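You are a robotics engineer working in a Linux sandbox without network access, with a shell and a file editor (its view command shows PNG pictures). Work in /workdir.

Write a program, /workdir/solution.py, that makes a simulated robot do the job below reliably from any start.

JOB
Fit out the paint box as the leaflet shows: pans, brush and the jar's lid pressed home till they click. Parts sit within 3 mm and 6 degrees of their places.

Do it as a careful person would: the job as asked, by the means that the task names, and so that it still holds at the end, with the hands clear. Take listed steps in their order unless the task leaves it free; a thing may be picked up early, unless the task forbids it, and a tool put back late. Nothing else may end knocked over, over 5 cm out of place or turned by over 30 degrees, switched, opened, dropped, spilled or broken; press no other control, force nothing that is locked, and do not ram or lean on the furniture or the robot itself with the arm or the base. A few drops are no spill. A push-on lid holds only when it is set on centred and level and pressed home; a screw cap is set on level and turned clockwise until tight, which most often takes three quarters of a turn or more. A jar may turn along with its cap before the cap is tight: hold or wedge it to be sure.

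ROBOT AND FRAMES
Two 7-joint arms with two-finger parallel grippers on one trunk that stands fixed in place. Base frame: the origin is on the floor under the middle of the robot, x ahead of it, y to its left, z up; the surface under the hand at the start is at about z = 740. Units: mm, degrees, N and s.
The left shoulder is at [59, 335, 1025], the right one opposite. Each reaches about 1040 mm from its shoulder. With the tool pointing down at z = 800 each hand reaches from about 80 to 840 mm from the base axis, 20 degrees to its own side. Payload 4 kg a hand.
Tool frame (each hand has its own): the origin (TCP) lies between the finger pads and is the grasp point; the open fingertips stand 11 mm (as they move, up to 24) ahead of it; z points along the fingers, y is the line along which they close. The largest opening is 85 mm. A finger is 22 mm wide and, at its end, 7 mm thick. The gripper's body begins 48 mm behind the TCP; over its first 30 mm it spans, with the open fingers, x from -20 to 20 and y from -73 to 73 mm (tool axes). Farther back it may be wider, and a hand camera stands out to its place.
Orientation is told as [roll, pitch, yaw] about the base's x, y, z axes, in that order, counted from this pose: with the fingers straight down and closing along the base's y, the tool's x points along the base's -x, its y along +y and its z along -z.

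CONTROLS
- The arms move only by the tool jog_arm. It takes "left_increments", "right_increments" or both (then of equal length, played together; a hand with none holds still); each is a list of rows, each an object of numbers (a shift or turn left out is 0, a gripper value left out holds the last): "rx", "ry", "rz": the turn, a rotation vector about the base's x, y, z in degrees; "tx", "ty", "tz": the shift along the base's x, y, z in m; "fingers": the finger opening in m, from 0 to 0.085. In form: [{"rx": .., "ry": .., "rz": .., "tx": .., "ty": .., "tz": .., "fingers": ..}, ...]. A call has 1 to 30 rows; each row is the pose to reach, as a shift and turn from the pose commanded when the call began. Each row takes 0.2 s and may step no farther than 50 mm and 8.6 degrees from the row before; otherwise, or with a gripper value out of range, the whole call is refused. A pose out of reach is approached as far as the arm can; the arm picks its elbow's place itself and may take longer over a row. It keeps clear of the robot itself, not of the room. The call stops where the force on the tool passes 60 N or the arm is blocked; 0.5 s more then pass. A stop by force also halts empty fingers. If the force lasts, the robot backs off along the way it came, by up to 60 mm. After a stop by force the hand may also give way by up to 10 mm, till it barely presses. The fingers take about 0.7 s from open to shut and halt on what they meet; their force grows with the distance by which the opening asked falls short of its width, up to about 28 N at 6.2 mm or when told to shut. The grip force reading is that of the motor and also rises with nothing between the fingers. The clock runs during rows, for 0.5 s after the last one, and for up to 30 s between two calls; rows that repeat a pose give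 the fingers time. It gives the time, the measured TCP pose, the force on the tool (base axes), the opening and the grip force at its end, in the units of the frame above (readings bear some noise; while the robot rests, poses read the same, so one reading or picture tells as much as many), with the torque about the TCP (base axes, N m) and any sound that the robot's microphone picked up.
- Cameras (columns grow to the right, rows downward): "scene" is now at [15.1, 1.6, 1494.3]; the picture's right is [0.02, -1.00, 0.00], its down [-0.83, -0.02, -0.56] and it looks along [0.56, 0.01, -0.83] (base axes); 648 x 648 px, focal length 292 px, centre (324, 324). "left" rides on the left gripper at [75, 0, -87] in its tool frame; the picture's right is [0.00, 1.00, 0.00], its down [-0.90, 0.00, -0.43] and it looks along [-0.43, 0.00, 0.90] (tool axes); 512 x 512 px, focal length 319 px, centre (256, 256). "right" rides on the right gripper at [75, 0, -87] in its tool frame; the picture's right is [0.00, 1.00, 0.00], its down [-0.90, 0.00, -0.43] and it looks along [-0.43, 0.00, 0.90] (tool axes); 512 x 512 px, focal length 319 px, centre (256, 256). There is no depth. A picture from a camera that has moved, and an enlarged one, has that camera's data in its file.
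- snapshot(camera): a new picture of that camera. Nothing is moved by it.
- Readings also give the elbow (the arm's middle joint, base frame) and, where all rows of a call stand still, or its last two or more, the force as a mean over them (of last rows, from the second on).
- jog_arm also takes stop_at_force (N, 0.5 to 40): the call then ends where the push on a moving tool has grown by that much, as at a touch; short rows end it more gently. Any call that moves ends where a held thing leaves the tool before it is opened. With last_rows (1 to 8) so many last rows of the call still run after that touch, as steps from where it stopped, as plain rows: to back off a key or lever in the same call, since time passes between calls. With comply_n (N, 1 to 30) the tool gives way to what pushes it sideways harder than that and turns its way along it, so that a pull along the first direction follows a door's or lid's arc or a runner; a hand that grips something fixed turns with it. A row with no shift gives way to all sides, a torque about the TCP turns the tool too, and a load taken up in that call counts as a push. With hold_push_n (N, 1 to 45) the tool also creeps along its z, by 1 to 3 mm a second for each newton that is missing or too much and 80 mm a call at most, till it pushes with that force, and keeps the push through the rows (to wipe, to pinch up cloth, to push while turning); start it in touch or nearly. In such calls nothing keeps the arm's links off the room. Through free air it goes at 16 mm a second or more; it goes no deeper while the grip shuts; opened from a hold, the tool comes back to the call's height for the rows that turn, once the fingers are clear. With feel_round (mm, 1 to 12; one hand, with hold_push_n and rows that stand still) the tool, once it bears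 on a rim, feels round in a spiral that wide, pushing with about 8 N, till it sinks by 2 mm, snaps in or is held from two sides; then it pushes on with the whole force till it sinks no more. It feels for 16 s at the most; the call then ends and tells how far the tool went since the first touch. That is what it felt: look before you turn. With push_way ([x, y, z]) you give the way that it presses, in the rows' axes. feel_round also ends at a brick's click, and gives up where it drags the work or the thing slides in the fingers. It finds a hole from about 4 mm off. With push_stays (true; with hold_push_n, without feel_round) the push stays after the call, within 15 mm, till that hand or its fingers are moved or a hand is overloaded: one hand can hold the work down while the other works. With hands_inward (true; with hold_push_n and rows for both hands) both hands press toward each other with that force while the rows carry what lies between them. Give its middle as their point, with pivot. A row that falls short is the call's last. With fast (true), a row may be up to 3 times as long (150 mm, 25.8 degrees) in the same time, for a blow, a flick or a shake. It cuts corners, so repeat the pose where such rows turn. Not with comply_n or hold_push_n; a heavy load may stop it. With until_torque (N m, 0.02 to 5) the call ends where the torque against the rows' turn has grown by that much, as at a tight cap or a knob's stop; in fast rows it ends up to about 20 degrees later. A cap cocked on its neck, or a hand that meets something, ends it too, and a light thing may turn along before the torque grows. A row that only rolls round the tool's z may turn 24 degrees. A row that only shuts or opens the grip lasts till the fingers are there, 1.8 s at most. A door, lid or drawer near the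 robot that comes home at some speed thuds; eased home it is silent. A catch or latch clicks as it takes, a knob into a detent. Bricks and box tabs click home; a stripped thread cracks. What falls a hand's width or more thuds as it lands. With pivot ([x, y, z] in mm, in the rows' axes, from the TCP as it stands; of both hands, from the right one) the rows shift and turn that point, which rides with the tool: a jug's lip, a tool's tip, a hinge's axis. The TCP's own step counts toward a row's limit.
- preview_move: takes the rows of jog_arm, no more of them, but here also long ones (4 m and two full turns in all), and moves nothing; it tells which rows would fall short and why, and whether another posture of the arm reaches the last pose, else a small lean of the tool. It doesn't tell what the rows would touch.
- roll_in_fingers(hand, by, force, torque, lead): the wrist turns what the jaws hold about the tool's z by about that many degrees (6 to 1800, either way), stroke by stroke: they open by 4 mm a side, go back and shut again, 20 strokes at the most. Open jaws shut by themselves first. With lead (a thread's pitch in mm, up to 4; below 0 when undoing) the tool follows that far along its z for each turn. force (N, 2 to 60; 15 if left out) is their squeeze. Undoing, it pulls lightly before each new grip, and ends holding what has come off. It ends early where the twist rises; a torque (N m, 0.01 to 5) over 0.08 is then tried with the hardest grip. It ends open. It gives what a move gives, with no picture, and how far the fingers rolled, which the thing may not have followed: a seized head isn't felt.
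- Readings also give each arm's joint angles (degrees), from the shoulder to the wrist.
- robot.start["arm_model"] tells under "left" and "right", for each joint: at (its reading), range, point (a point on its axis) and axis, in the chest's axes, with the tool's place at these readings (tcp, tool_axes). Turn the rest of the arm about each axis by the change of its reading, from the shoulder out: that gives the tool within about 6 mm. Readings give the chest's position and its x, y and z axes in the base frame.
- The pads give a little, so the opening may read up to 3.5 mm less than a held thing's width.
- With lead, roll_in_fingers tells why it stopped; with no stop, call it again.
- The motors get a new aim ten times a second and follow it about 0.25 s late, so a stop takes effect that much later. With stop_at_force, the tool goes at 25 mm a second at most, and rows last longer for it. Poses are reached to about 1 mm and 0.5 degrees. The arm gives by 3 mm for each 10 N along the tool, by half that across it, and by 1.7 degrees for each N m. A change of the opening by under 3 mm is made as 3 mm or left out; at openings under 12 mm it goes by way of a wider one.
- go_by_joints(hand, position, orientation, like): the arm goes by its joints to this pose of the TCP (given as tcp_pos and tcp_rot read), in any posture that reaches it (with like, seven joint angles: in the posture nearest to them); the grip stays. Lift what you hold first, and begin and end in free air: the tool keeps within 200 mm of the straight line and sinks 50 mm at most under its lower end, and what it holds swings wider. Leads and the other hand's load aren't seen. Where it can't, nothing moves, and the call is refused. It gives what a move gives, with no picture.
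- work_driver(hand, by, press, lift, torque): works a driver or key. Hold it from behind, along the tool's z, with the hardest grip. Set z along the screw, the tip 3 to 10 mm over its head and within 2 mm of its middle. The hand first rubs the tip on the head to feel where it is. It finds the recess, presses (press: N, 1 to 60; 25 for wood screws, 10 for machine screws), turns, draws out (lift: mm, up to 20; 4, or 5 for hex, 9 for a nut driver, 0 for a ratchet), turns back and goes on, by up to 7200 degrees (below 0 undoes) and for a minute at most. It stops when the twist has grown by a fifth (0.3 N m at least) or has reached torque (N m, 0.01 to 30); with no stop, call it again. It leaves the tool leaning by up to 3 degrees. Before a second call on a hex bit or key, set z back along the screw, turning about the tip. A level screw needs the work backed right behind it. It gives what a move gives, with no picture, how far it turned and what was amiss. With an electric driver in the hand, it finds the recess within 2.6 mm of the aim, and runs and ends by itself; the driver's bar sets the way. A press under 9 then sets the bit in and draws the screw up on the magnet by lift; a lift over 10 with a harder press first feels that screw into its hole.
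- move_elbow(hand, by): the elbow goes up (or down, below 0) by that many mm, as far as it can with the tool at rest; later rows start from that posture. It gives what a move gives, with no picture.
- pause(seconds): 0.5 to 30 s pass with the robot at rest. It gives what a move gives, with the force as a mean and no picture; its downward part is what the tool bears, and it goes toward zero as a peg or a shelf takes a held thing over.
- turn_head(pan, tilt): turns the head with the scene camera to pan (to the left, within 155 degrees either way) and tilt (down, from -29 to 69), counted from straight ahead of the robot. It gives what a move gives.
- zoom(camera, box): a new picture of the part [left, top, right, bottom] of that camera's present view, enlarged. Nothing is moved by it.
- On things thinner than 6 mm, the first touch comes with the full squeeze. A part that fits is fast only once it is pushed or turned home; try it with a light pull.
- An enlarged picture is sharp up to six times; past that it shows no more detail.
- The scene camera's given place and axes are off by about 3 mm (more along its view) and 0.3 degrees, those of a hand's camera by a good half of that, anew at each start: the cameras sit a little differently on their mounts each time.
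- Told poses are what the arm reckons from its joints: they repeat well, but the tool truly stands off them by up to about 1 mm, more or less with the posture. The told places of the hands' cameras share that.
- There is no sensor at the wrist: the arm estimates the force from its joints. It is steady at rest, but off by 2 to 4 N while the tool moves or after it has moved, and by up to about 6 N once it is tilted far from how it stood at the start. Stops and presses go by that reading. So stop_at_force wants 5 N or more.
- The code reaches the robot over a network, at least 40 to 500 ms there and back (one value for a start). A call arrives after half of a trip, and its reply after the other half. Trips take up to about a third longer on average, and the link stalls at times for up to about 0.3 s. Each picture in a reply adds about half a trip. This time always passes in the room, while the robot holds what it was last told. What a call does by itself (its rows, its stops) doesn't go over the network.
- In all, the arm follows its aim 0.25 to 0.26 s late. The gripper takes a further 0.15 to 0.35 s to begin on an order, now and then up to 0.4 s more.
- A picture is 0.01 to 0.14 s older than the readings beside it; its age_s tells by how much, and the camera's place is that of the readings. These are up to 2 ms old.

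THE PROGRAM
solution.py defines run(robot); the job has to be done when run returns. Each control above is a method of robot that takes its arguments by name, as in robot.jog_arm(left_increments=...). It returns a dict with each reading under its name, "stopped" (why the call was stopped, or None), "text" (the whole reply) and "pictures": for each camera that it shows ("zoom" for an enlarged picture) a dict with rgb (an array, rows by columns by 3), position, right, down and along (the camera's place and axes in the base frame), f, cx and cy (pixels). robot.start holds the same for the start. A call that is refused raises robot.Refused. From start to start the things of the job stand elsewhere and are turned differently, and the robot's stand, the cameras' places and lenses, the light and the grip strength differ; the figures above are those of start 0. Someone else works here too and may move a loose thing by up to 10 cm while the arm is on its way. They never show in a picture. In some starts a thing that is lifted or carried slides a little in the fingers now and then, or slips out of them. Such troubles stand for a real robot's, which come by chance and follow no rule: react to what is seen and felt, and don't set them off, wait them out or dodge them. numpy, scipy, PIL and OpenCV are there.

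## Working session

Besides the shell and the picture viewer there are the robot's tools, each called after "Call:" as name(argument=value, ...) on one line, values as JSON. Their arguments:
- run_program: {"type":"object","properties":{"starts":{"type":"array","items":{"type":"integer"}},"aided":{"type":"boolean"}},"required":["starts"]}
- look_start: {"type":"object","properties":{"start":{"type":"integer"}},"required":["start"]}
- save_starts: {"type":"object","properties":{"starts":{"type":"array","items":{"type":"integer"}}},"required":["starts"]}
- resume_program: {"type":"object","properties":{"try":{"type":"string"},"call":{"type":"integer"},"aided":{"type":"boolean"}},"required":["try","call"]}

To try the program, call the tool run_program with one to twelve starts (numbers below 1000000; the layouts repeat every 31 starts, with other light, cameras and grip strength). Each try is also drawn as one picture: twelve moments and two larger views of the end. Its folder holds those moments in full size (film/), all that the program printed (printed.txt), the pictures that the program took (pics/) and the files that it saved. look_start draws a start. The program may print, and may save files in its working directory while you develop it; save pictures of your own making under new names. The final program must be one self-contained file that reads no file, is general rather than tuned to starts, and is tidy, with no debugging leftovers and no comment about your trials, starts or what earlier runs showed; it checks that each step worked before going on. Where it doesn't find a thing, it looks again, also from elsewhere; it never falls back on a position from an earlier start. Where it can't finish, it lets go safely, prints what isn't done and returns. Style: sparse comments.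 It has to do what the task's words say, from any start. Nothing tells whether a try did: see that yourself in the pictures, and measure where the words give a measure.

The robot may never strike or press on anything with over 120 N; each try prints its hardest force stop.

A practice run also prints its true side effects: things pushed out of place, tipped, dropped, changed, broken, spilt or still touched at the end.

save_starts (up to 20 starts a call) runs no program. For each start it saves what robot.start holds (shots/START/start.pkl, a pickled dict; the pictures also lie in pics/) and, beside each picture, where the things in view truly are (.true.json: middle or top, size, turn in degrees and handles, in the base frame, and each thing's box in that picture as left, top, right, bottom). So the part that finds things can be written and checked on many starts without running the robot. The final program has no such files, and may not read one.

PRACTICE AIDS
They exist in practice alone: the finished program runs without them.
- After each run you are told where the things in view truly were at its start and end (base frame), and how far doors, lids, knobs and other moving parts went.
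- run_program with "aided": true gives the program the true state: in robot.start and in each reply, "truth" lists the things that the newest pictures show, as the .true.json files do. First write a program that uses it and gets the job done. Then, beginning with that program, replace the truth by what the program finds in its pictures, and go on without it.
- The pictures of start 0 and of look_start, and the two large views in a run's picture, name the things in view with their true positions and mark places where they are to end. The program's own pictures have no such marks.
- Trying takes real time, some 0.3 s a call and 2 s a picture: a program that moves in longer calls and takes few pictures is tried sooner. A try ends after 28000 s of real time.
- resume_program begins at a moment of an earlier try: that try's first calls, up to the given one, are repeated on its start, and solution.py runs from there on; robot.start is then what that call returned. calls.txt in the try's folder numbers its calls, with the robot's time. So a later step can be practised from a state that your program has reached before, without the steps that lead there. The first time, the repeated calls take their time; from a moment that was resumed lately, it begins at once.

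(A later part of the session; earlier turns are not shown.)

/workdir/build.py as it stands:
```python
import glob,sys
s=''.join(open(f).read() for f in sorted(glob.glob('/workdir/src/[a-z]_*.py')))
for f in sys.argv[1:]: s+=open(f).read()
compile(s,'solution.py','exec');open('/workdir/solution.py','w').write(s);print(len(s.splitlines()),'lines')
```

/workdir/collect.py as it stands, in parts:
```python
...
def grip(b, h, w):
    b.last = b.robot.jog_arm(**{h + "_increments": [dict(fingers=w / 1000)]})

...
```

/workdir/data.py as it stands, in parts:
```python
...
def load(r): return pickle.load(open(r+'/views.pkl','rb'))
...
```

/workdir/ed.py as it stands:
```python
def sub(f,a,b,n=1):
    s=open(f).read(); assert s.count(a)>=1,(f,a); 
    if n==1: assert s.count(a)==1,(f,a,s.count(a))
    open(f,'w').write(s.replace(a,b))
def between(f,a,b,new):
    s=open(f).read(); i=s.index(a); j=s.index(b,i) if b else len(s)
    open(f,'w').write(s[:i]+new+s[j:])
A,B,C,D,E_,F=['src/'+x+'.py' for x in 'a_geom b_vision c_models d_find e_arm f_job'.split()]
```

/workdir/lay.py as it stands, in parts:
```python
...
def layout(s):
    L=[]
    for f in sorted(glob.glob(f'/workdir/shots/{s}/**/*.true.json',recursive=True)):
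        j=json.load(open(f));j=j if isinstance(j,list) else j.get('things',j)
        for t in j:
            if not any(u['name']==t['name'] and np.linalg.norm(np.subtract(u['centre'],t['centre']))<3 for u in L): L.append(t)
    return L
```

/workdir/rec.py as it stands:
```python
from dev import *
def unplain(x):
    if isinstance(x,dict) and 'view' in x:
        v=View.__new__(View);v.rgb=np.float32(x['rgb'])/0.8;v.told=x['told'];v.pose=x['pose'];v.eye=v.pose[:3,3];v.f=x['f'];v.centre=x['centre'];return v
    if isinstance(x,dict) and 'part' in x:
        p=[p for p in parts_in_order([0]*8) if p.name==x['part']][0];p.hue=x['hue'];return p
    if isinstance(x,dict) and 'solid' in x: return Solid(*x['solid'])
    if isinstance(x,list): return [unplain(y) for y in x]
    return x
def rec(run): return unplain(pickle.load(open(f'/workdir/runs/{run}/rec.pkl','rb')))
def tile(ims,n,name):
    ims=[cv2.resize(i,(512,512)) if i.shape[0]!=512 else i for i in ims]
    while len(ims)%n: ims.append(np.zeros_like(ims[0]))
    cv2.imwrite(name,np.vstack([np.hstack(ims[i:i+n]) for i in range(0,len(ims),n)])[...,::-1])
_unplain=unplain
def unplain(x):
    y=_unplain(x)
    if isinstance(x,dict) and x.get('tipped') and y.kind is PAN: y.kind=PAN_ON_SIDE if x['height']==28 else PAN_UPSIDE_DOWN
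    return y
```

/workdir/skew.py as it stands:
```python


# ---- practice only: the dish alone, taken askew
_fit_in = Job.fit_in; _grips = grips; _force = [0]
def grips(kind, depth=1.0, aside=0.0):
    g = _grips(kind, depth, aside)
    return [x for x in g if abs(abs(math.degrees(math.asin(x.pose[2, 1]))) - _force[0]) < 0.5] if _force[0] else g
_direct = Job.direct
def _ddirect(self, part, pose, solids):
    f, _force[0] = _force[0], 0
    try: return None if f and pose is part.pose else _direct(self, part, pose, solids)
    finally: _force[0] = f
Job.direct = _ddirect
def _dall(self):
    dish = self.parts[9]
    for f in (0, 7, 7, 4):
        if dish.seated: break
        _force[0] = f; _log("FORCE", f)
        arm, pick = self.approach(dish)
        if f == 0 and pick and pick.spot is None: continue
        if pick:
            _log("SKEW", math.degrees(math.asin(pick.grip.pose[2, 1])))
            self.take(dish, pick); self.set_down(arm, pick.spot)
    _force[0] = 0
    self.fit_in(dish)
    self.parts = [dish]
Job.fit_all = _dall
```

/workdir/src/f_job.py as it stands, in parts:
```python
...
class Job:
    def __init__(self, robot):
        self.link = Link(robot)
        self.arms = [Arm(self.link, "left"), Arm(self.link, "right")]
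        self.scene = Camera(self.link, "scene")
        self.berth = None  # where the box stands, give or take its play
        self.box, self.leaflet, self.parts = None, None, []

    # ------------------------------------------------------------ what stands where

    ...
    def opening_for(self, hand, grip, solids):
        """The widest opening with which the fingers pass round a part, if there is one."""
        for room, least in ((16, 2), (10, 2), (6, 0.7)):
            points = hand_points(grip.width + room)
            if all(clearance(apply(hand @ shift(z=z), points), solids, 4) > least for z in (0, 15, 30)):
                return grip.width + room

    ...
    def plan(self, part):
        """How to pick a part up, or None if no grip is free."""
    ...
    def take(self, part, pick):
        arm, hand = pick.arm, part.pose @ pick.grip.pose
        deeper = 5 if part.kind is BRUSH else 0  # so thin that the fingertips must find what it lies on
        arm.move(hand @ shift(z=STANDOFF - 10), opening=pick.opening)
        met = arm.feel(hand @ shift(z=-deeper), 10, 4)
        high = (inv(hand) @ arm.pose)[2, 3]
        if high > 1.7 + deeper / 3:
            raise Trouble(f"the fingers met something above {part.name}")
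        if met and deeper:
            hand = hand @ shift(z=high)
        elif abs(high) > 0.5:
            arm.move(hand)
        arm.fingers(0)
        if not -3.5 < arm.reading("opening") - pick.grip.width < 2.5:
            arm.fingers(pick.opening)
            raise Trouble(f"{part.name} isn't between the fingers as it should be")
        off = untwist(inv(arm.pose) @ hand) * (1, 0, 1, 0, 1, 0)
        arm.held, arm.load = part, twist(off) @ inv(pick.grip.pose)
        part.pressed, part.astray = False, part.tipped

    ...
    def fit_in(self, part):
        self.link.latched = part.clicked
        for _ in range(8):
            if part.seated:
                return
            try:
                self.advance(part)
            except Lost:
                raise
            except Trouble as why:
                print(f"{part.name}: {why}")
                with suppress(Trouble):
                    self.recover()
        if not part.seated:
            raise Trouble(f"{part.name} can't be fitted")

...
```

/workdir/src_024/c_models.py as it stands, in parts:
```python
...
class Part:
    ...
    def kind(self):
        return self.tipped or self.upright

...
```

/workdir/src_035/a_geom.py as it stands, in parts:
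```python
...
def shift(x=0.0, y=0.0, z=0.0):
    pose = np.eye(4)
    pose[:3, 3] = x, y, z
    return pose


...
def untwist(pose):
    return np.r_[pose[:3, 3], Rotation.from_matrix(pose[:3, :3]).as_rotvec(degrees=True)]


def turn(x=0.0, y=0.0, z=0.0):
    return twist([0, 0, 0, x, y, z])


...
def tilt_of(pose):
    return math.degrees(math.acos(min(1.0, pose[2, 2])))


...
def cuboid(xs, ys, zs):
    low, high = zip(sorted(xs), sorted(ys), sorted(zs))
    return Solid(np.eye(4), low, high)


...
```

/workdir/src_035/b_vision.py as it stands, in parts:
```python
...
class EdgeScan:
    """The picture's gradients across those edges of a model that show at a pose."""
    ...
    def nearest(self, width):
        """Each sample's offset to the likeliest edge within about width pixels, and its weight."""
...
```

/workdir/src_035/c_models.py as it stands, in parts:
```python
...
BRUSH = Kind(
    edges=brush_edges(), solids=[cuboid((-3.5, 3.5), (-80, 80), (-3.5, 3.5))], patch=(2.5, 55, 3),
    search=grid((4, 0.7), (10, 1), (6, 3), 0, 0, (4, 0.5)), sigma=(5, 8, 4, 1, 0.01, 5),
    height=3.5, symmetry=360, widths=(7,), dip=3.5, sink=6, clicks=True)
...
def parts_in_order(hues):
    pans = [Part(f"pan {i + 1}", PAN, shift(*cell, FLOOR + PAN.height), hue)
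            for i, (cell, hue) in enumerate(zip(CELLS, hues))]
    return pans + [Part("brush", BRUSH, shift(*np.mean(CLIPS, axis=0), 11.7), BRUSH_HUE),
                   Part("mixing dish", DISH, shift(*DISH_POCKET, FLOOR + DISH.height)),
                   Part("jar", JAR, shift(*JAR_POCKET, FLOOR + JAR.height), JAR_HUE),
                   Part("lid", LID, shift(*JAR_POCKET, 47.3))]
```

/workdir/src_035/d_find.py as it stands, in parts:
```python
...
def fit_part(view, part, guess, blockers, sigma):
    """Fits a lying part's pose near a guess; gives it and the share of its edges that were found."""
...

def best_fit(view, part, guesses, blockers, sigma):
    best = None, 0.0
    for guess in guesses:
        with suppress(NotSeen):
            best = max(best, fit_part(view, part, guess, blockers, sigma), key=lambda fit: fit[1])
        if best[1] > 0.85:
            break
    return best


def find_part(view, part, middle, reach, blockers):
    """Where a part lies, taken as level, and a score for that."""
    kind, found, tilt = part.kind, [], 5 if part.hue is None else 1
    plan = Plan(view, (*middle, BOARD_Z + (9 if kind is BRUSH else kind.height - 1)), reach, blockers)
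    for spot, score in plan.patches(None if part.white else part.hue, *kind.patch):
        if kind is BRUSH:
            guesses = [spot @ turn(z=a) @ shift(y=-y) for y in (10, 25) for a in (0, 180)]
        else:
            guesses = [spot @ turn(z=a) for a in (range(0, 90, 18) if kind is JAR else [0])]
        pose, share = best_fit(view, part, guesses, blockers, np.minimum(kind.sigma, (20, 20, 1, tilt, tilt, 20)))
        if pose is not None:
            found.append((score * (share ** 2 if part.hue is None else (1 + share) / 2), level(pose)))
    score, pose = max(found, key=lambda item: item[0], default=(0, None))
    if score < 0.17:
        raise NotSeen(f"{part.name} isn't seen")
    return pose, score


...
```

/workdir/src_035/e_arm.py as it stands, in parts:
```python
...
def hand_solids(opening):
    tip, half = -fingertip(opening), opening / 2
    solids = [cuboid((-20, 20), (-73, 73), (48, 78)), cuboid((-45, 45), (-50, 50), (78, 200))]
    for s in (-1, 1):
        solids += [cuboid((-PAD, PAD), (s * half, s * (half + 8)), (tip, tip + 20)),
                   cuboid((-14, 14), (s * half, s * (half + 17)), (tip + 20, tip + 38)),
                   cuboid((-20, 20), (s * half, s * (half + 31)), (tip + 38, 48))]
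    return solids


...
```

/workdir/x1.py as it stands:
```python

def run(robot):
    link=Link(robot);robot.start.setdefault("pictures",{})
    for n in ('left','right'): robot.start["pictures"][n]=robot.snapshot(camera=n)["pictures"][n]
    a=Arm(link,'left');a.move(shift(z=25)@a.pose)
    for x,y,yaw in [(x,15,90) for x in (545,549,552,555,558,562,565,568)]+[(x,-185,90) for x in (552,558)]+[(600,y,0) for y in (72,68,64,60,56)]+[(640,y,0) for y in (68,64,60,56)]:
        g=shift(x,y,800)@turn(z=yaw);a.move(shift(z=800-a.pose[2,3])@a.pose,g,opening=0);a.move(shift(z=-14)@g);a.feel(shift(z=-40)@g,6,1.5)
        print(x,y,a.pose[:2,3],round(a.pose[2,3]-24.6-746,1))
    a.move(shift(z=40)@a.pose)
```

```bash
cd /workdir && export OMP_NUM_THREADS=1 && sed -n 1,81p dbg.py | cut -c1-190 | sed -n 20,81p; cat > t22.py <<'E'
from rec import *
R=rec('038_start184')
print(len(R)); 
for i,r in enumerate(R):
    try:
        if 'dish' in str([getattr(x,'name','') for x in r[1]]): print(i,r[0],[type(x).__name__ for x in r[1]])
    except Exception as e: print(i,e); break
E
python3 t22.py
```

```text
    T = _J[0].link.readings.get("truth") or []
    nm = {"brush": "travel brush", "jar": "water jar", "lid": "jar lid", "mixing dish": "mixing dish"}.get(part.name, "paint pan")
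    c = apply(pose, [0, 0, -part.kind.height / 2 if part.tipped else {"brush": 0, "jar": -8.5}.get(part.name, -part.kind.height / 2)])
    T = [t for t in T if t["name"] == nm]
    if not T: return ""
    t = min(T, key=lambda t: norm(c - t["centre"])); return f"truth {t['centre']} y{t['yaw']} t{t['tilt']} err {c - t['centre']}"
def _new(): return not _REC or _REC[-1][0] != _N[0]
def _wrapf(name, show):
    f = globals()[name]
    def g(*a, **k):
        t0 = _tm.time()
        try: r = f(*a, **k)
        except Trouble as e:
            _log(" ", name, "!!", e); _new() and len(_REC) < 300 and _REC.append((_N[0], name, tuple(replace(x) if isinstance(x, Part) else x for x in a), None, _J[0].link.readings.get("trut
        _log(" ", name, show(a, r), f"{_tm.time() - t0:.1f}s")
        if name in ("fit_held", "fit_closely", "find_part") and len(_REC) < 300 and (name != "find_part" or len(a[0].rgb) < 600) and _new(): _REC.append((_N[0], name, tuple(replace(x) if isi
        return r
    globals()[name] = g
_wrapf("fit_box", lambda a, r: (untwist(r[0]), round(float(r[1]), 2)))
def _nm(p): return p.name + (f" T{p.kind.height:.0f}" if p.tipped else "")
_wrapf("find_part", lambda a, r: f"{_nm(a[1])} {untwist(r[0])} s{r[1]:.2f}")
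_wrapf("fit_closely", lambda a, r: f"{_nm(a[1])} {None if r[0] is None else untwist(r[0])} q{r[1]:.2f} " + (_truth(a[1], r[0]) if r[0] is not None else ""))
_wrapf("fit_held", lambda a, r: f"{a[1].name} slip {untwist(r[0] @ inv(a[3]))} q{r[1]:.2f} " + _truth(a[1], a[2] @ r[0]))
_wrapf("find_outline", lambda a, r: f"{_nm(a[1])} {untwist(r)}")
_bf = best_fit
def best_fit(view, part, g, b, sigma):
    r = _bf(view, part, g, b, sigma)
    if tuple(sigma) == (3, 3, 0.5, 1, 1, 3): _log("  insp", part.name, r[0] is not None and untwist(inv(g[0]) @ r[0]), round(float(r[1]), 2))
    return r
_wrapf("mount_from", lambda a, r: (untwist(r[0]), untwist(r[1])))
def _wrapm(name, show=None):
    f = getattr(Job, name)
    def g(self, *a, **k):
        if not _J: _J.append(self)
        if not show: _log(name, [getattr(x, "name", getattr(x, "side", "")) for x in a])
        t0 = _tm.time()
        try: r = f(self, *a, **k)
        except Trouble as e: _log(" ", name, "!!", e); raise
        if show: _log(" ", name, show(self, a, r), f"{_tm.time() - t0:.1f}s")
        return r
    setattr(Job, name, g)
for _n in ("begin", "survey", "approach", "take", "insert", "set_down", "recover", "push_along", "drag_along", "press", "inspect", "stand_up"): _wrapm(_n)
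_wrapm("plan", lambda s, a, r: r and f"{r.arm.side} lean {r.grip.cost*2} tcp {r.grip.pose[:3,3]} w{r.grip.width} op{r.opening} yaw {r.arm.yaw(a[0].pose @ r.grip.pose):.0f} spot {None if r.sp
_wrapm("begin", lambda s, a, r: f"leaflet {untwist(s.leaflet)} mid {apply(s.leaflet, SHEET.mean(0))}")
_wrapm("way_out", lambda s, a, r: r)
_wrapm("fingertips_on", lambda s, a, r: (r[0].side, untwist(r[1])))
_wrapm("check", lambda s, a, r: f"{a[1].name} {s.miss(a[1], a[1].pose)} {a[1].seated}")
_run = run
def run(robot):
    try: _run(robot)
    except Exception: _tb.print_exc(); _log(_tb.format_exc()); print(_tb.format_exc()[-1500:])
    _seen = {}
    def view(x): return dict(view=1, rgb=np.uint8((x.rgb * 0.8).clip(0, 255)), told=x.told, pose=x.pose, f=x.f, centre=x.centre)
    def plain(x):
        if isinstance(x, View): return _seen.setdefault(id(x), None) or _seen.__setitem__(id(x), view(x)) or _seen[id(x)]
        if 0: return dict(view=1, rgb=np.float16(x.rgb) if 0 else np.uint8((x.rgb * 0.8).clip(0, 255)), told=x.told, pose=x.pose, f=x.f, centre=x.centre)
        if isinstance(x, Part): return dict(part=x.name, hue=x.hue, height=x.kind.height, tipped=bool(x.tipped))
        if isinstance(x, Solid): return dict(solid=(x.pose, x.low, x.high))
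        if isinstance(x, (list, tuple)): return [plain(y) for y in x]
        return x
    _pk.dump(plain(_REC), open("rec.pkl", "wb"))
    print("calls", _N[0], "t", _J[0].link.readings["t"] if _J else 0)
60
```

```bash
cd /workdir && export OMP_NUM_THREADS=1 && cat > t22.py <<'E'
from rec import *
R=rec('038_start184')
ims=[]
for r in R:
    if r[1]=='fit_closely' and r[2][1].name=='mixing dish' and r[0] in (223,232):
        view,part,rough,blockers=r[2]
        print(r[0],untwist(rough),untwist(r[3][0]),r[3][1])
        flat=fit_part(view,part,rough,blockers,part.kind.sigma); print('  flat',untwist(flat[0]),flat[1])
        for pose in (flat[0],r[3][0]):
            im=(np.clip(view.rgb/np.percentile(view.rgb,99.5),0,1)**.8*255).astype('uint8').copy()
            sc=EdgeScan(view,part.edges,pose,(),blockers,0.6); off,w=sc.nearest(max(0.3*sc.scale,1.2))
            good=(w>0.3)/(1+(off/max(0.9,0.22*sc.scale))**4)
            for u,g in zip(sc.pixels,good): cv2.circle(im,tuple((u*16).astype(int)),20,(0,255,0) if g>.5 else (255,0,0),-1,cv2.LINE_AA,4)
            ims.append(im)
tile(ims[:2],2,'v/d184.png')
E
python3 t22.py
```

```text
223 [ 778.29 -344.01  761.85    0.      0.     85.07] [ 778.84 -343.25  764.47   -7.11    7.36   84.82] 0.7056405110462606
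  flat [ 778.72 -343.72  761.98    0.09   -0.04   85.03] 0.6922946913012747
232 [ 778.22 -359.62  761.89    0.      0.     83.81] [ 779.04 -360.18  761.7     0.05   -0.13   83.83] 0.6811594302153979
  flat [ 779.04 -360.19  761.62    0.14   -0.07   83.83] 0.6770854990541878
```

View /workdir/v/d184.png

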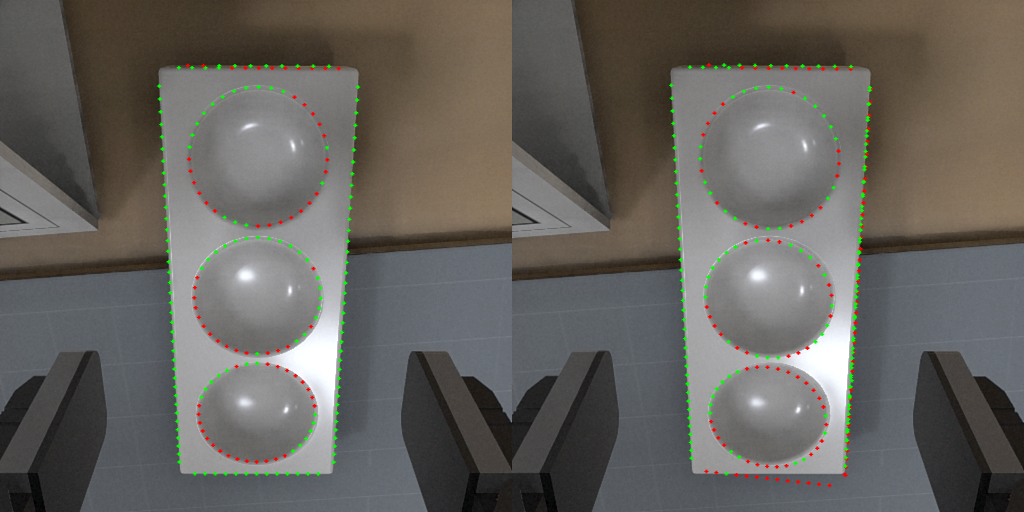

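```bash
cd /workdir && export OMP_NUM_THREADS=1 && cat > t23.py <<'E'
from rec import *
import sys,os
runs=sorted(os.path.basename(os.path.dirname(p)) for p in glob.glob('/workdir/runs/03[1-8]_*/rec.pkl'))[int(sys.argv[1])::2]
out=[]
for run in runs:
    for r in rec(run):
        if r[1]!='fit_closely' or r[3] is None or r[3][0] is None: continue
        view,part,rough,blockers=r[2]
        if r[3][1]>0.85 or part.kind is BRUSH or r[3][1]<0.55 or tilt_of(r[3][0])<2.5: continue
        lies = [turn()] + [turn(z=a) @ turn(x=13) @ turn(z=-a) for a in range(0, 360, 60)]
        ray = view.eye - rough[:3, 3]
        fits=[]
        for g in [shift(*(rise * ray / ray[2])) @ rough @ lie for lie in lies for rise in (0, 12, 24, 36)]:
            with suppress(NotSeen): fits.append(fit_part(view,part,g,blockers,part.kind.sigma))
        a=max(fits,key=lambda f:f[1]); b=max(fits,key=lambda f:f[1]-tilt_of(f[0])/200)
        flat=max([f for f in fits if tilt_of(f[0])<tilt_of(a[0])-2.5],key=lambda f:f[1],default=None)
        print(run,r[0],part.name,'T' if part.tipped else '',f"best z{a[0][2,3]:.1f} t{tilt_of(a[0]):.1f} q{a[1]:.2f}", flat and f"| flatter z{flat[0][2,3]:.1f} t{tilt_of(flat[0]):.1f} q{flat[1]:.2f}", 'CHANGED' if abs(tilt_of(a[0])-tilt_of(b[0]))>2 else '',flush=True)
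E
(timeout 560 python3 t23.py 0 > o0.txt 2>&1 &); timeout 560 python3 t23.py 1 > o1.txt 2>&1; sleep 5; sort o0.txt o1.txt
```

```text
031_start124 54 pan 2  best z764.7 t6.6 q0.81 None 
031_start125 134 pan 7  best z759.9 t3.4 q0.85 None 
031_start125 148 pan 7  best z763.9 t5.0 q0.82 None 
031_start126 108 pan 4 T best z796.7 t6.4 q0.62 None 
031_start126 109 pan 4 T best z786.4 t14.2 q0.70 None 
031_start126 189 pan 8  best z759.6 t2.7 q0.83 None 
031_start126 82 pan 4 T best z768.3 t13.9 q0.80 | flatter z776.7 t8.8 q0.59 
031_start126 84 pan 4 T best z779.9 t5.5 q0.82 | flatter z779.3 t1.3 q0.81 CHANGED
031_start126 87 pan 4 T best z779.6 t23.6 q0.57 | flatter z774.8 t20.0 q0.56 CHANGED
031_start126 99 pan 4 T best z765.2 t6.3 q0.81 | flatter z764.1 t2.5 q0.71 
031_start129 154 pan 7  best z759.8 t3.7 q0.83 None 
031_start130 205 mixing dish  best z760.8 t7.2 q0.84 | flatter z802.2 t3.8 q0.32 
031_start150 110 pan 5  best z764.9 t7.1 q0.81 None 
032_start13 53 mixing dish  best z768.3 t19.3 q0.84 | flatter z809.7 t9.4 q0.38 
032_start26 139 jar  best z784.6 t16.9 q0.82 | flatter z785.6 t13.7 q0.56 
032_start26 151 jar  best z783.6 t14.1 q0.78 | flatter z783.3 t11.3 q0.55 
032_start26 64 mixing dish  best z768.2 t16.9 q0.81 | flatter z767.6 t2.5 q0.53 
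032_start28 145 jar  best z782.3 t16.5 q0.84 | flatter z785.3 t10.7 q0.61 
032_start28 156 jar  best z782.6 t17.9 q0.81 | flatter z774.3 t5.4 q0.65 
032_start28 53 mixing dish  best z768.1 t17.8 q0.83 | flatter z770.5 t10.8 q0.57 
032_start28 56 mixing dish  best z767.9 t18.4 q0.76 | flatter z794.7 t9.6 q0.37 
032_start28 68 mixing dish  best z774.9 t7.3 q0.78 | flatter z795.4 t2.9 q0.33 
032_start28 79 mixing dish  best z768.1 t19.0 q0.77 | flatter z770.0 t8.4 q0.50 
032_start3 106 mixing dish  best z767.5 t16.7 q0.83 | flatter z769.1 t10.8 q0.57 
032_start3 117 mixing dish  best z774.4 t9.5 q0.85 | flatter z798.7 t4.8 q0.38 
032_start3 95 mixing dish  best z767.9 t17.9 q0.81 | flatter z767.7 t6.0 q0.47 
032_start30 196 jar  best z795.3 t8.1 q0.58 | flatter z794.1 t2.3 q0.56 CHANGED
032_start30 201 jar  best z787.2 t11.4 q0.60 | flatter z790.4 t5.9 q0.57 
032_start30 206 jar  best z791.4 t3.6 q0.59 None 
032_start30 211 jar  best z790.4 t5.4 q0.56 | flatter z809.0 t1.2 q0.51 
032_start30 216 jar  best z790.2 t3.4 q0.61 | flatter z809.2 t0.4 q0.51 
032_start30 52 mixing dish  best z758.6 t5.1 q0.81 None 
032_start30 74 mixing dish  best z769.9 t8.7 q0.81 | flatter z787.5 t2.7 q0.34 
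032_start30 88 mixing dish  best z767.3 t17.1 q0.85 | flatter z770.3 t8.5 q0.69 
032_start5 119 jar  best z781.6 t19.1 q0.84 | flatter z785.7 t16.3 q0.55 
033_start134 218 mixing dish  best z760.5 t4.0 q0.84 | flatter z784.9 t1.2 q0.32 
033_start138 41 pan 2  best z761.2 t4.8 q0.85 None 
033_start138 87 pan 4 T best z777.1 t15.6 q0.72 | flatter z796.2 t8.4 q0.66 
034_start142 126 pan 7  best z758.1 t8.1 q0.79 None 
034_start144 206 jar  best z777.3 t1.6 q0.73 None 
034_start147 106 pan 5  best z759.9 t13.0 q0.79 | flatter z758.6 t9.5 q0.76 
034_start155 107 pan 5  best z763.9 t4.1 q0.85 None 
035_start157 140 pan 7  best z759.7 t4.8 q0.85 None 
035_start157 159 pan 8  best z759.1 t4.3 q0.85 None 
035_start179 156 pan 7  best z764.5 t5.3 q0.83 None 
036_start172 90 pan 4  best z765.5 t5.3 q0.81 None 
036_start178 125 pan 5  best z760.1 t13.3 q0.78 | flatter z758.9 t10.7 q0.78 CHANGED
```

```bash
cd /workdir && export OMP_NUM_THREADS=1 && cat ed.py && head -50 lay.py | cut -c1-200 && head -40 drop2.py | cut -c1-200
```

```text
def sub(f,a,b,n=1):
    s=open(f).read(); assert s.count(a)>=1,(f,a); 
    if n==1: assert s.count(a)==1,(f,a,s.count(a))
    open(f,'w').write(s.replace(a,b))
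def between(f,a,b,new):
    s=open(f).read(); i=s.index(a); j=s.index(b,i) if b else len(s)
    open(f,'w').write(s[:i]+new+s[j:])
A,B,C,D,E_,F=['src/'+x+'.py' for x in 'a_geom b_vision c_models d_find e_arm f_job'.split()]
import json,glob,numpy as np
def layout(s):
    L=[]
    for f in sorted(glob.glob(f'/workdir/shots/{s}/**/*.true.json',recursive=True)):
        j=json.load(open(f));j=j if isinstance(j,list) else j.get('things',j)
        for t in j:
            if not any(u['name']==t['name'] and np.linalg.norm(np.subtract(u['centre'],t['centre']))<3 for u in L): L.append(t)
    return L


# ---- practice only: let the dish, the jar and the lid fall several times on their way
import random as _rd
_count = {}; _insert = Job.insert; _jog = Arm.jog; _want = [None]; _R = _rd.Random(); DROPS = 4
def _dinsert(self, arm, part):
    _want[0] = part if _count.get(part.name, 0) < DROPS else None
    try: return _insert(self, arm, part)
    finally: _want[0] = None
def _djog(self, poses, opening=None, **o):
    part, J = _want[0], _J[0] if _J else None
    if part is not None and self.held is part and not o and len(poses) > 2:
        n = _count[part.name] = _count.get(part.name, 0) + 1; _want[0] = None
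        k = max(1, min(len(poses) - 2, int(len(poses) * _R.uniform(0.15, 0.3 + 0.2 * n))))
        start, rows = self.pose, []
        for i, pose in enumerate(poses[:k + 2]):
            step = np.r_[(pose - start)[:3, 3] / 1000, untwist(pose @ inv(start))[3:]]
            rows.append(dict(zip(("tx", "ty", "tz", "rx", "ry", "rz"), step.tolist())))
            if i >= k: rows[-1]["fingers"] = (self.reading("opening") + 14) / 1000
        self.link.call("jog_arm", **{f"{self.side}_increments": rows})
        self.link.call("snapshot", camera="scene")
        nm = {"jar": "water jar", "lid": "jar lid"}.get(part.name, part.name)
        T = [(t["centre"], t["tilt"]) for t in self.link.readings.get("truth") or [] if t["name"] == nm]
        _log("DROP", part.name, apply(inv(J.box), (self.pose @ self.load)[:3, 3]).round(), T)
        self.held.pose, self.held.astray, self.held = self.pose @ self.load, True, None
        raise Trouble("test drop")
    return _jog(self, poses, opening, **o)
Job.insert, Arm.jog = _dinsert, _djog
_locate = Job.locate
def _dlocate(self, part):
    nm = {"jar": "water jar", "lid": "jar lid"}.get(part.name, part.name)
    self.link.call("snapshot", camera="scene")
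    if any(t["name"] == nm and t["tilt"] > 60 for t in self.link.readings.get("truth") or []): raise Lost("tipped over")
    return _locate(self, part)
Job.locate = _dlocate
def _dall(self):
    _R.seed(int(abs(self.scene.whole.eye[0]) * 1000) + 1)
    self.parts = self.parts[8:] + self.parts[:8]
    for part in self.parts[:4]:
        if part.kind is BRUSH: _count[part.name] = DROPS
```

```bash
cd /workdir && export OMP_NUM_THREADS=1 && python3 - <<'E'
from ed import *
between(D,"def best_fit(","def find_part(",'''def best_fit(view, part, guesses, blockers, sigma):
    fits = []
    for guess in guesses:
        with suppress(NotSeen):
            fits.append(fit_part(view, part, guess, blockers, sigma))
            if fits[-1][1] > 0.85:
                return fits[-1]
    # Tilted till a side shows edge-on, a model lays two edges on one and scores too well.
    return max(fits, key=lambda fit: fit[1] - tilt_of(fit[0]) / 200, default=(None, 0.0))


''')
sub(E_,'''(tip, tip + 20)),
''','''(tip, tip + 20)),
                   cuboid((-7, 7), (s * half, s * (half + 12)), (tip + 9.5, tip + 20)),
''')
sub(F,'''        self.box, self.leaflet, self.parts = None, None, []
''','''        self.box, self.leaflet, self.parts = None, None, []
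        self.balks = 0  # how often the fingers were stopped above the part in work
''')
sub(F,'''        """The widest opening with which the fingers pass round a part, if there is one."""
        for room, least in ((16, 2), (10, 2), (6, 0.7)):
''','''        """The widest opening with which the fingers pass round a part, if there is one; narrower after balks."""
        for room, least in ((16, 2), (10, 2), (6, 0.7))[min(self.balks // 2, 2):]:
''')
sub(F,'''        if high > 1.7 + deeper / 3:
''','''        if high > 1.7 + deeper / 3:
            self.balks += 1
''')
sub(F,'''        self.link.latched = part.clicked
''','''        self.link.latched, self.balks = part.clicked, 0
''')
E
grep -l "Job\b" t*.py far.py skew.py x1.py a*.py b*.py 2>/dev/null; cat far.py | cut -c1-220 | head -50
```

```text
t10.py
t19.py
t21.py
tip.py
far.py
skew.py
a3.py


# ---- practice only: the dish alone, first put at the far edge
import random as _rd
def _dall(self):
    dish = self.parts[9]; keep = Job.free_spots
    rd = _rd.Random(int(abs(self.scene.whole.eye[0]) * 1000))
    edge = apply(self.berth, (140, 0, 0))[0]
    for trial in range(3):
        for _ in range(8):
            try:
                arm, pick = self.approach(dish)
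                if pick is None:
                    self.slide(arm, dish); continue
                self.take(dish, pick)
                _log("GOT IT", math.degrees(math.asin(pick.grip.pose[2, 1])))
                if pick.spot is not None:
                    self.set_down(arm, pick.spot); continue
                if arm.side == "left" or abs(arm.load[2, 0]) > 0.1 or abs(arm.load[2, 1]) > 0.1:
                    self.set_down(arm, shift(560, self.berth[1, 3] - 420, TABLE_Z + 16)); continue
                for x in np.arange(edge + rd.choice((12, 18, 18, 30, 45, 60, 75)), 700, -3):
                    spot = shift(x, self.berth[1, 3] - 310, TABLE_Z + 16 + (6 if x < edge + 28 else 0)) @ turn(z=rd.choice((0, 5, 10)))
                    lean = turn(y=-6)
                    while arm.strain(min([s @ inv(arm.load) for s in alike(DISH, spot)], key=arm.strain), REACH + 6) == math.inf:
                        spot = spot @ turn(y=-3) ; spot[2, 3] += 1.3
                        if tilt_of(spot) > 30: break
                    else: break
                hand = min([s @ inv(arm.load) for s in alike(DISH, spot)], key=lambda h: arm.strain(h, REACH + 6))
                _log("PUT", untwist(spot))
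                self.travel(arm, shift(x=-70, z=25) @ hand); arm.move(shift(x=-15, z=12) @ hand, shift(z=1) @ hand)
                self.let_go(arm, 14); dish.pose = level(dish.pose)
                break
            except Trouble as e:
                print(e); _log("TROUBLE", e)
                with suppress(Trouble): self.recover()
    self.fit_in(dish)
    self.parts = [dish]
Job.fit_all = _dall
```

```bash
cd /workdir && cat t10.py | cut -c1-240; echo ======; cat t21.py | cut -c1-240 | head -40
```

```text
from dev import *
from lay import layout
import time,sys
class Rb:
    Refused=KeyError
for s in range(int(sys.argv[1]),31,2):
    rb=Rb();rb.start=pickle.load(open(f'shots/{s}/start.pkl','rb'));J=Job(rb);L=layout(s)
    B=[t for t in L if t['name']=='paint box'][0]['centre'];J.box=shift(B[0],B[1],746);J.berth=J.box;J.leaflet=J.box@shift(188,-135,49.5)
    J.parts=parts_in_order([45,21,358,335,262,226,185,115]);P=[t for t in L if t['name']=='paint pan']
    for p in J.parts:
        nm={'brush':'travel brush','mixing dish':'mixing dish','jar':'water jar','lid':'jar lid'}.get(p.name)
        t=[t for t in L if t['name']==nm][0] if nm else P.pop() if P else None
        if t: p.pose=shift(*t['centre'])@turn(z=t['yaw']+90)@shift(z={'brush':0,'jar':8.5}.get(p.name,p.kind.height/2))
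    out=[];t0=time.time()
    for p in J.parts:
        if p.pose is None: continue
        o=''
        for i in range(3):
            k=J.plan(p)
            if not k: o+='FAIL';break
            o+=f"{k.arm.side[0].upper()}{int(k.grip.cost*2) or ''}{'s' if k.grip.width==28 else ''}{'' if k.opening-k.grip.width==16 else '*'}"
            if k.spot is None: break
            p.pose=k.spot;o+='>'
        p.pose=J.box@p.home;p.seated=True;out.append(o)
    print(s,B[:2],' '.join(out),round(time.time()-t0,1))
======
from dev import *
import types,sys
S=pickle.load(open('surveys.pkl','rb'))
s=pickle.load(open('shots/21/start.pkl','rb'))
job=Job(types.SimpleNamespace(start=s))
for a in job.arms:
    job.link.readings[a.side+'_tcp_pos']=a.rest[:3,3]; job.link.readings[a.side+'_tcp_rot']=[0,0,a.sign*90]
def cands(view, part, middle, reach, blockers, sig):
    kind=part.kind
    plan = Plan(view, (*middle, BOARD_Z + kind.height - 1), reach, blockers)
    for spot, score in plan.patches(None, *kind.patch):
        yield spot,score,[best_fit(view, part, [spot], blockers, np.minimum(kind.sigma, g)) for g in sig]
for (r,n),d in list(S.items())[int(sys.argv[1])::2]:
    job.box=job.berth=d['box'];job.leaflet=d['leaflet'];job.parts=parts_in_order(d['hues'])
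    for i,nm in ((9,'mixing dish'),(11,'jar lid')):
        part=job.parts[i]; t=[t for t in d['T'] if t['name']==nm][0]; good=[];bad=[]
        for z,y in zip(d['Z'],(-290,290)):
            v=View(z,d['mount'],d['white'])
            bl=job.blockers(part)+[BOX_SOLIDS[0].moved(job.box @ shift(z=part.kind.height - 3))]
            for spot,score,fits in cands(v,part,(630,y),450,bl,[(20,20,1,1,1,20),(20,20,1,5,5,20)]):
                (good if norm(spot[:2,3]-t['centre'][:2])<20 else bad).append((round(float(score),2),*[round(float(f[1]),2) for f in fits],round(float(score*fits[0][1]**2),2),round(float(score*fits[1][1]**2),2),spot[:2,3].round().tolist()))
        print(r[5:],nm[:3],'t',t['tilt'],max(good,key=lambda g:g[3],default=None),'BAD',max(bad,key=lambda g:g[4],default=None))
        if i==9: part.pose=shift(*t['centre'][:2],762)@turn(z=t['yaw']+90)
```

```bash
cd /workdir && export OMP_NUM_THREADS=1 && cat > t24.py <<'E'
import glob,sys,pickle,time,types
which=sys.argv[1]
exec(compile(''.join(open(f).read() for f in sorted(glob.glob(f'/workdir/{which}/[a-z]_*.py'))),'sol','exec'),globals())
from lay import layout
for s in range(31):
    J=Job(types.SimpleNamespace(start=pickle.load(open(f'shots/{s}/start.pkl','rb'))));L=layout(s)
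    for a in J.arms:
        J.link.readings[a.side+'_tcp_pos']=a.rest[:3,3]; J.link.readings[a.side+'_tcp_rot']=[0,0,a.sign*90]
    B=[t for t in L if t['name']=='paint box'][0]['centre'];J.box=shift(B[0],B[1],746);J.berth=J.box;J.leaflet=J.box@shift(188,-135,49.5)
    J.parts=parts_in_order([45,21,358,335,262,226,185,115]);P=[t for t in L if t['name']=='paint pan'][::-1]
    for p in J.parts:
        nm={'brush':'travel brush','mixing dish':'mixing dish','jar':'water jar','lid':'jar lid'}.get(p.name)
        t=[t for t in L if t['name']==nm][0] if nm else P.pop() if P else None
        if t: p.pose=shift(*t['centre'])@turn(z=t['yaw']+90)@shift(z={'brush':0,'jar':8.5}.get(p.name,p.kind.height/2))
    out=[]
    for p in J.parts:
        if p.pose is None: continue
        o=''
        for i in range(3):
            k=J.plan(p)
            if not k: o+='FAIL';break
            o+=f"{k.arm.side[0].upper()}{int(k.grip.cost*2) or ''}{'s' if k.grip.width==28 else ''}{ {16:'',10:'*',6:'**'}[k.opening-k.grip.width]}"
            if k.spot is None: break
            p.pose=k.spot;o+='>'
        p.pose=J.box@p.home;p.seated=True;out.append(o)
    print(s,' '.join(out),flush=True)
E
(python3 t24.py src_035 > o0.txt 2>&1 &); python3 t24.py src > o1.txt 2>&1; sleep 8; wc -l o0.txt o1.txt; diff o0.txt o1.txt
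```

```text
  31 o0.txt
  31 o1.txt
  62 total
3c3
< 2 L L L L8 L8 R L20 R16 R R R R
---
> 2 L L L* L8 L8 R L20 R16 R R R R
```

```bash
cd /workdir && cp -r src src_039 && python3 build.py dbg.py
```

```text
1607 lines
```

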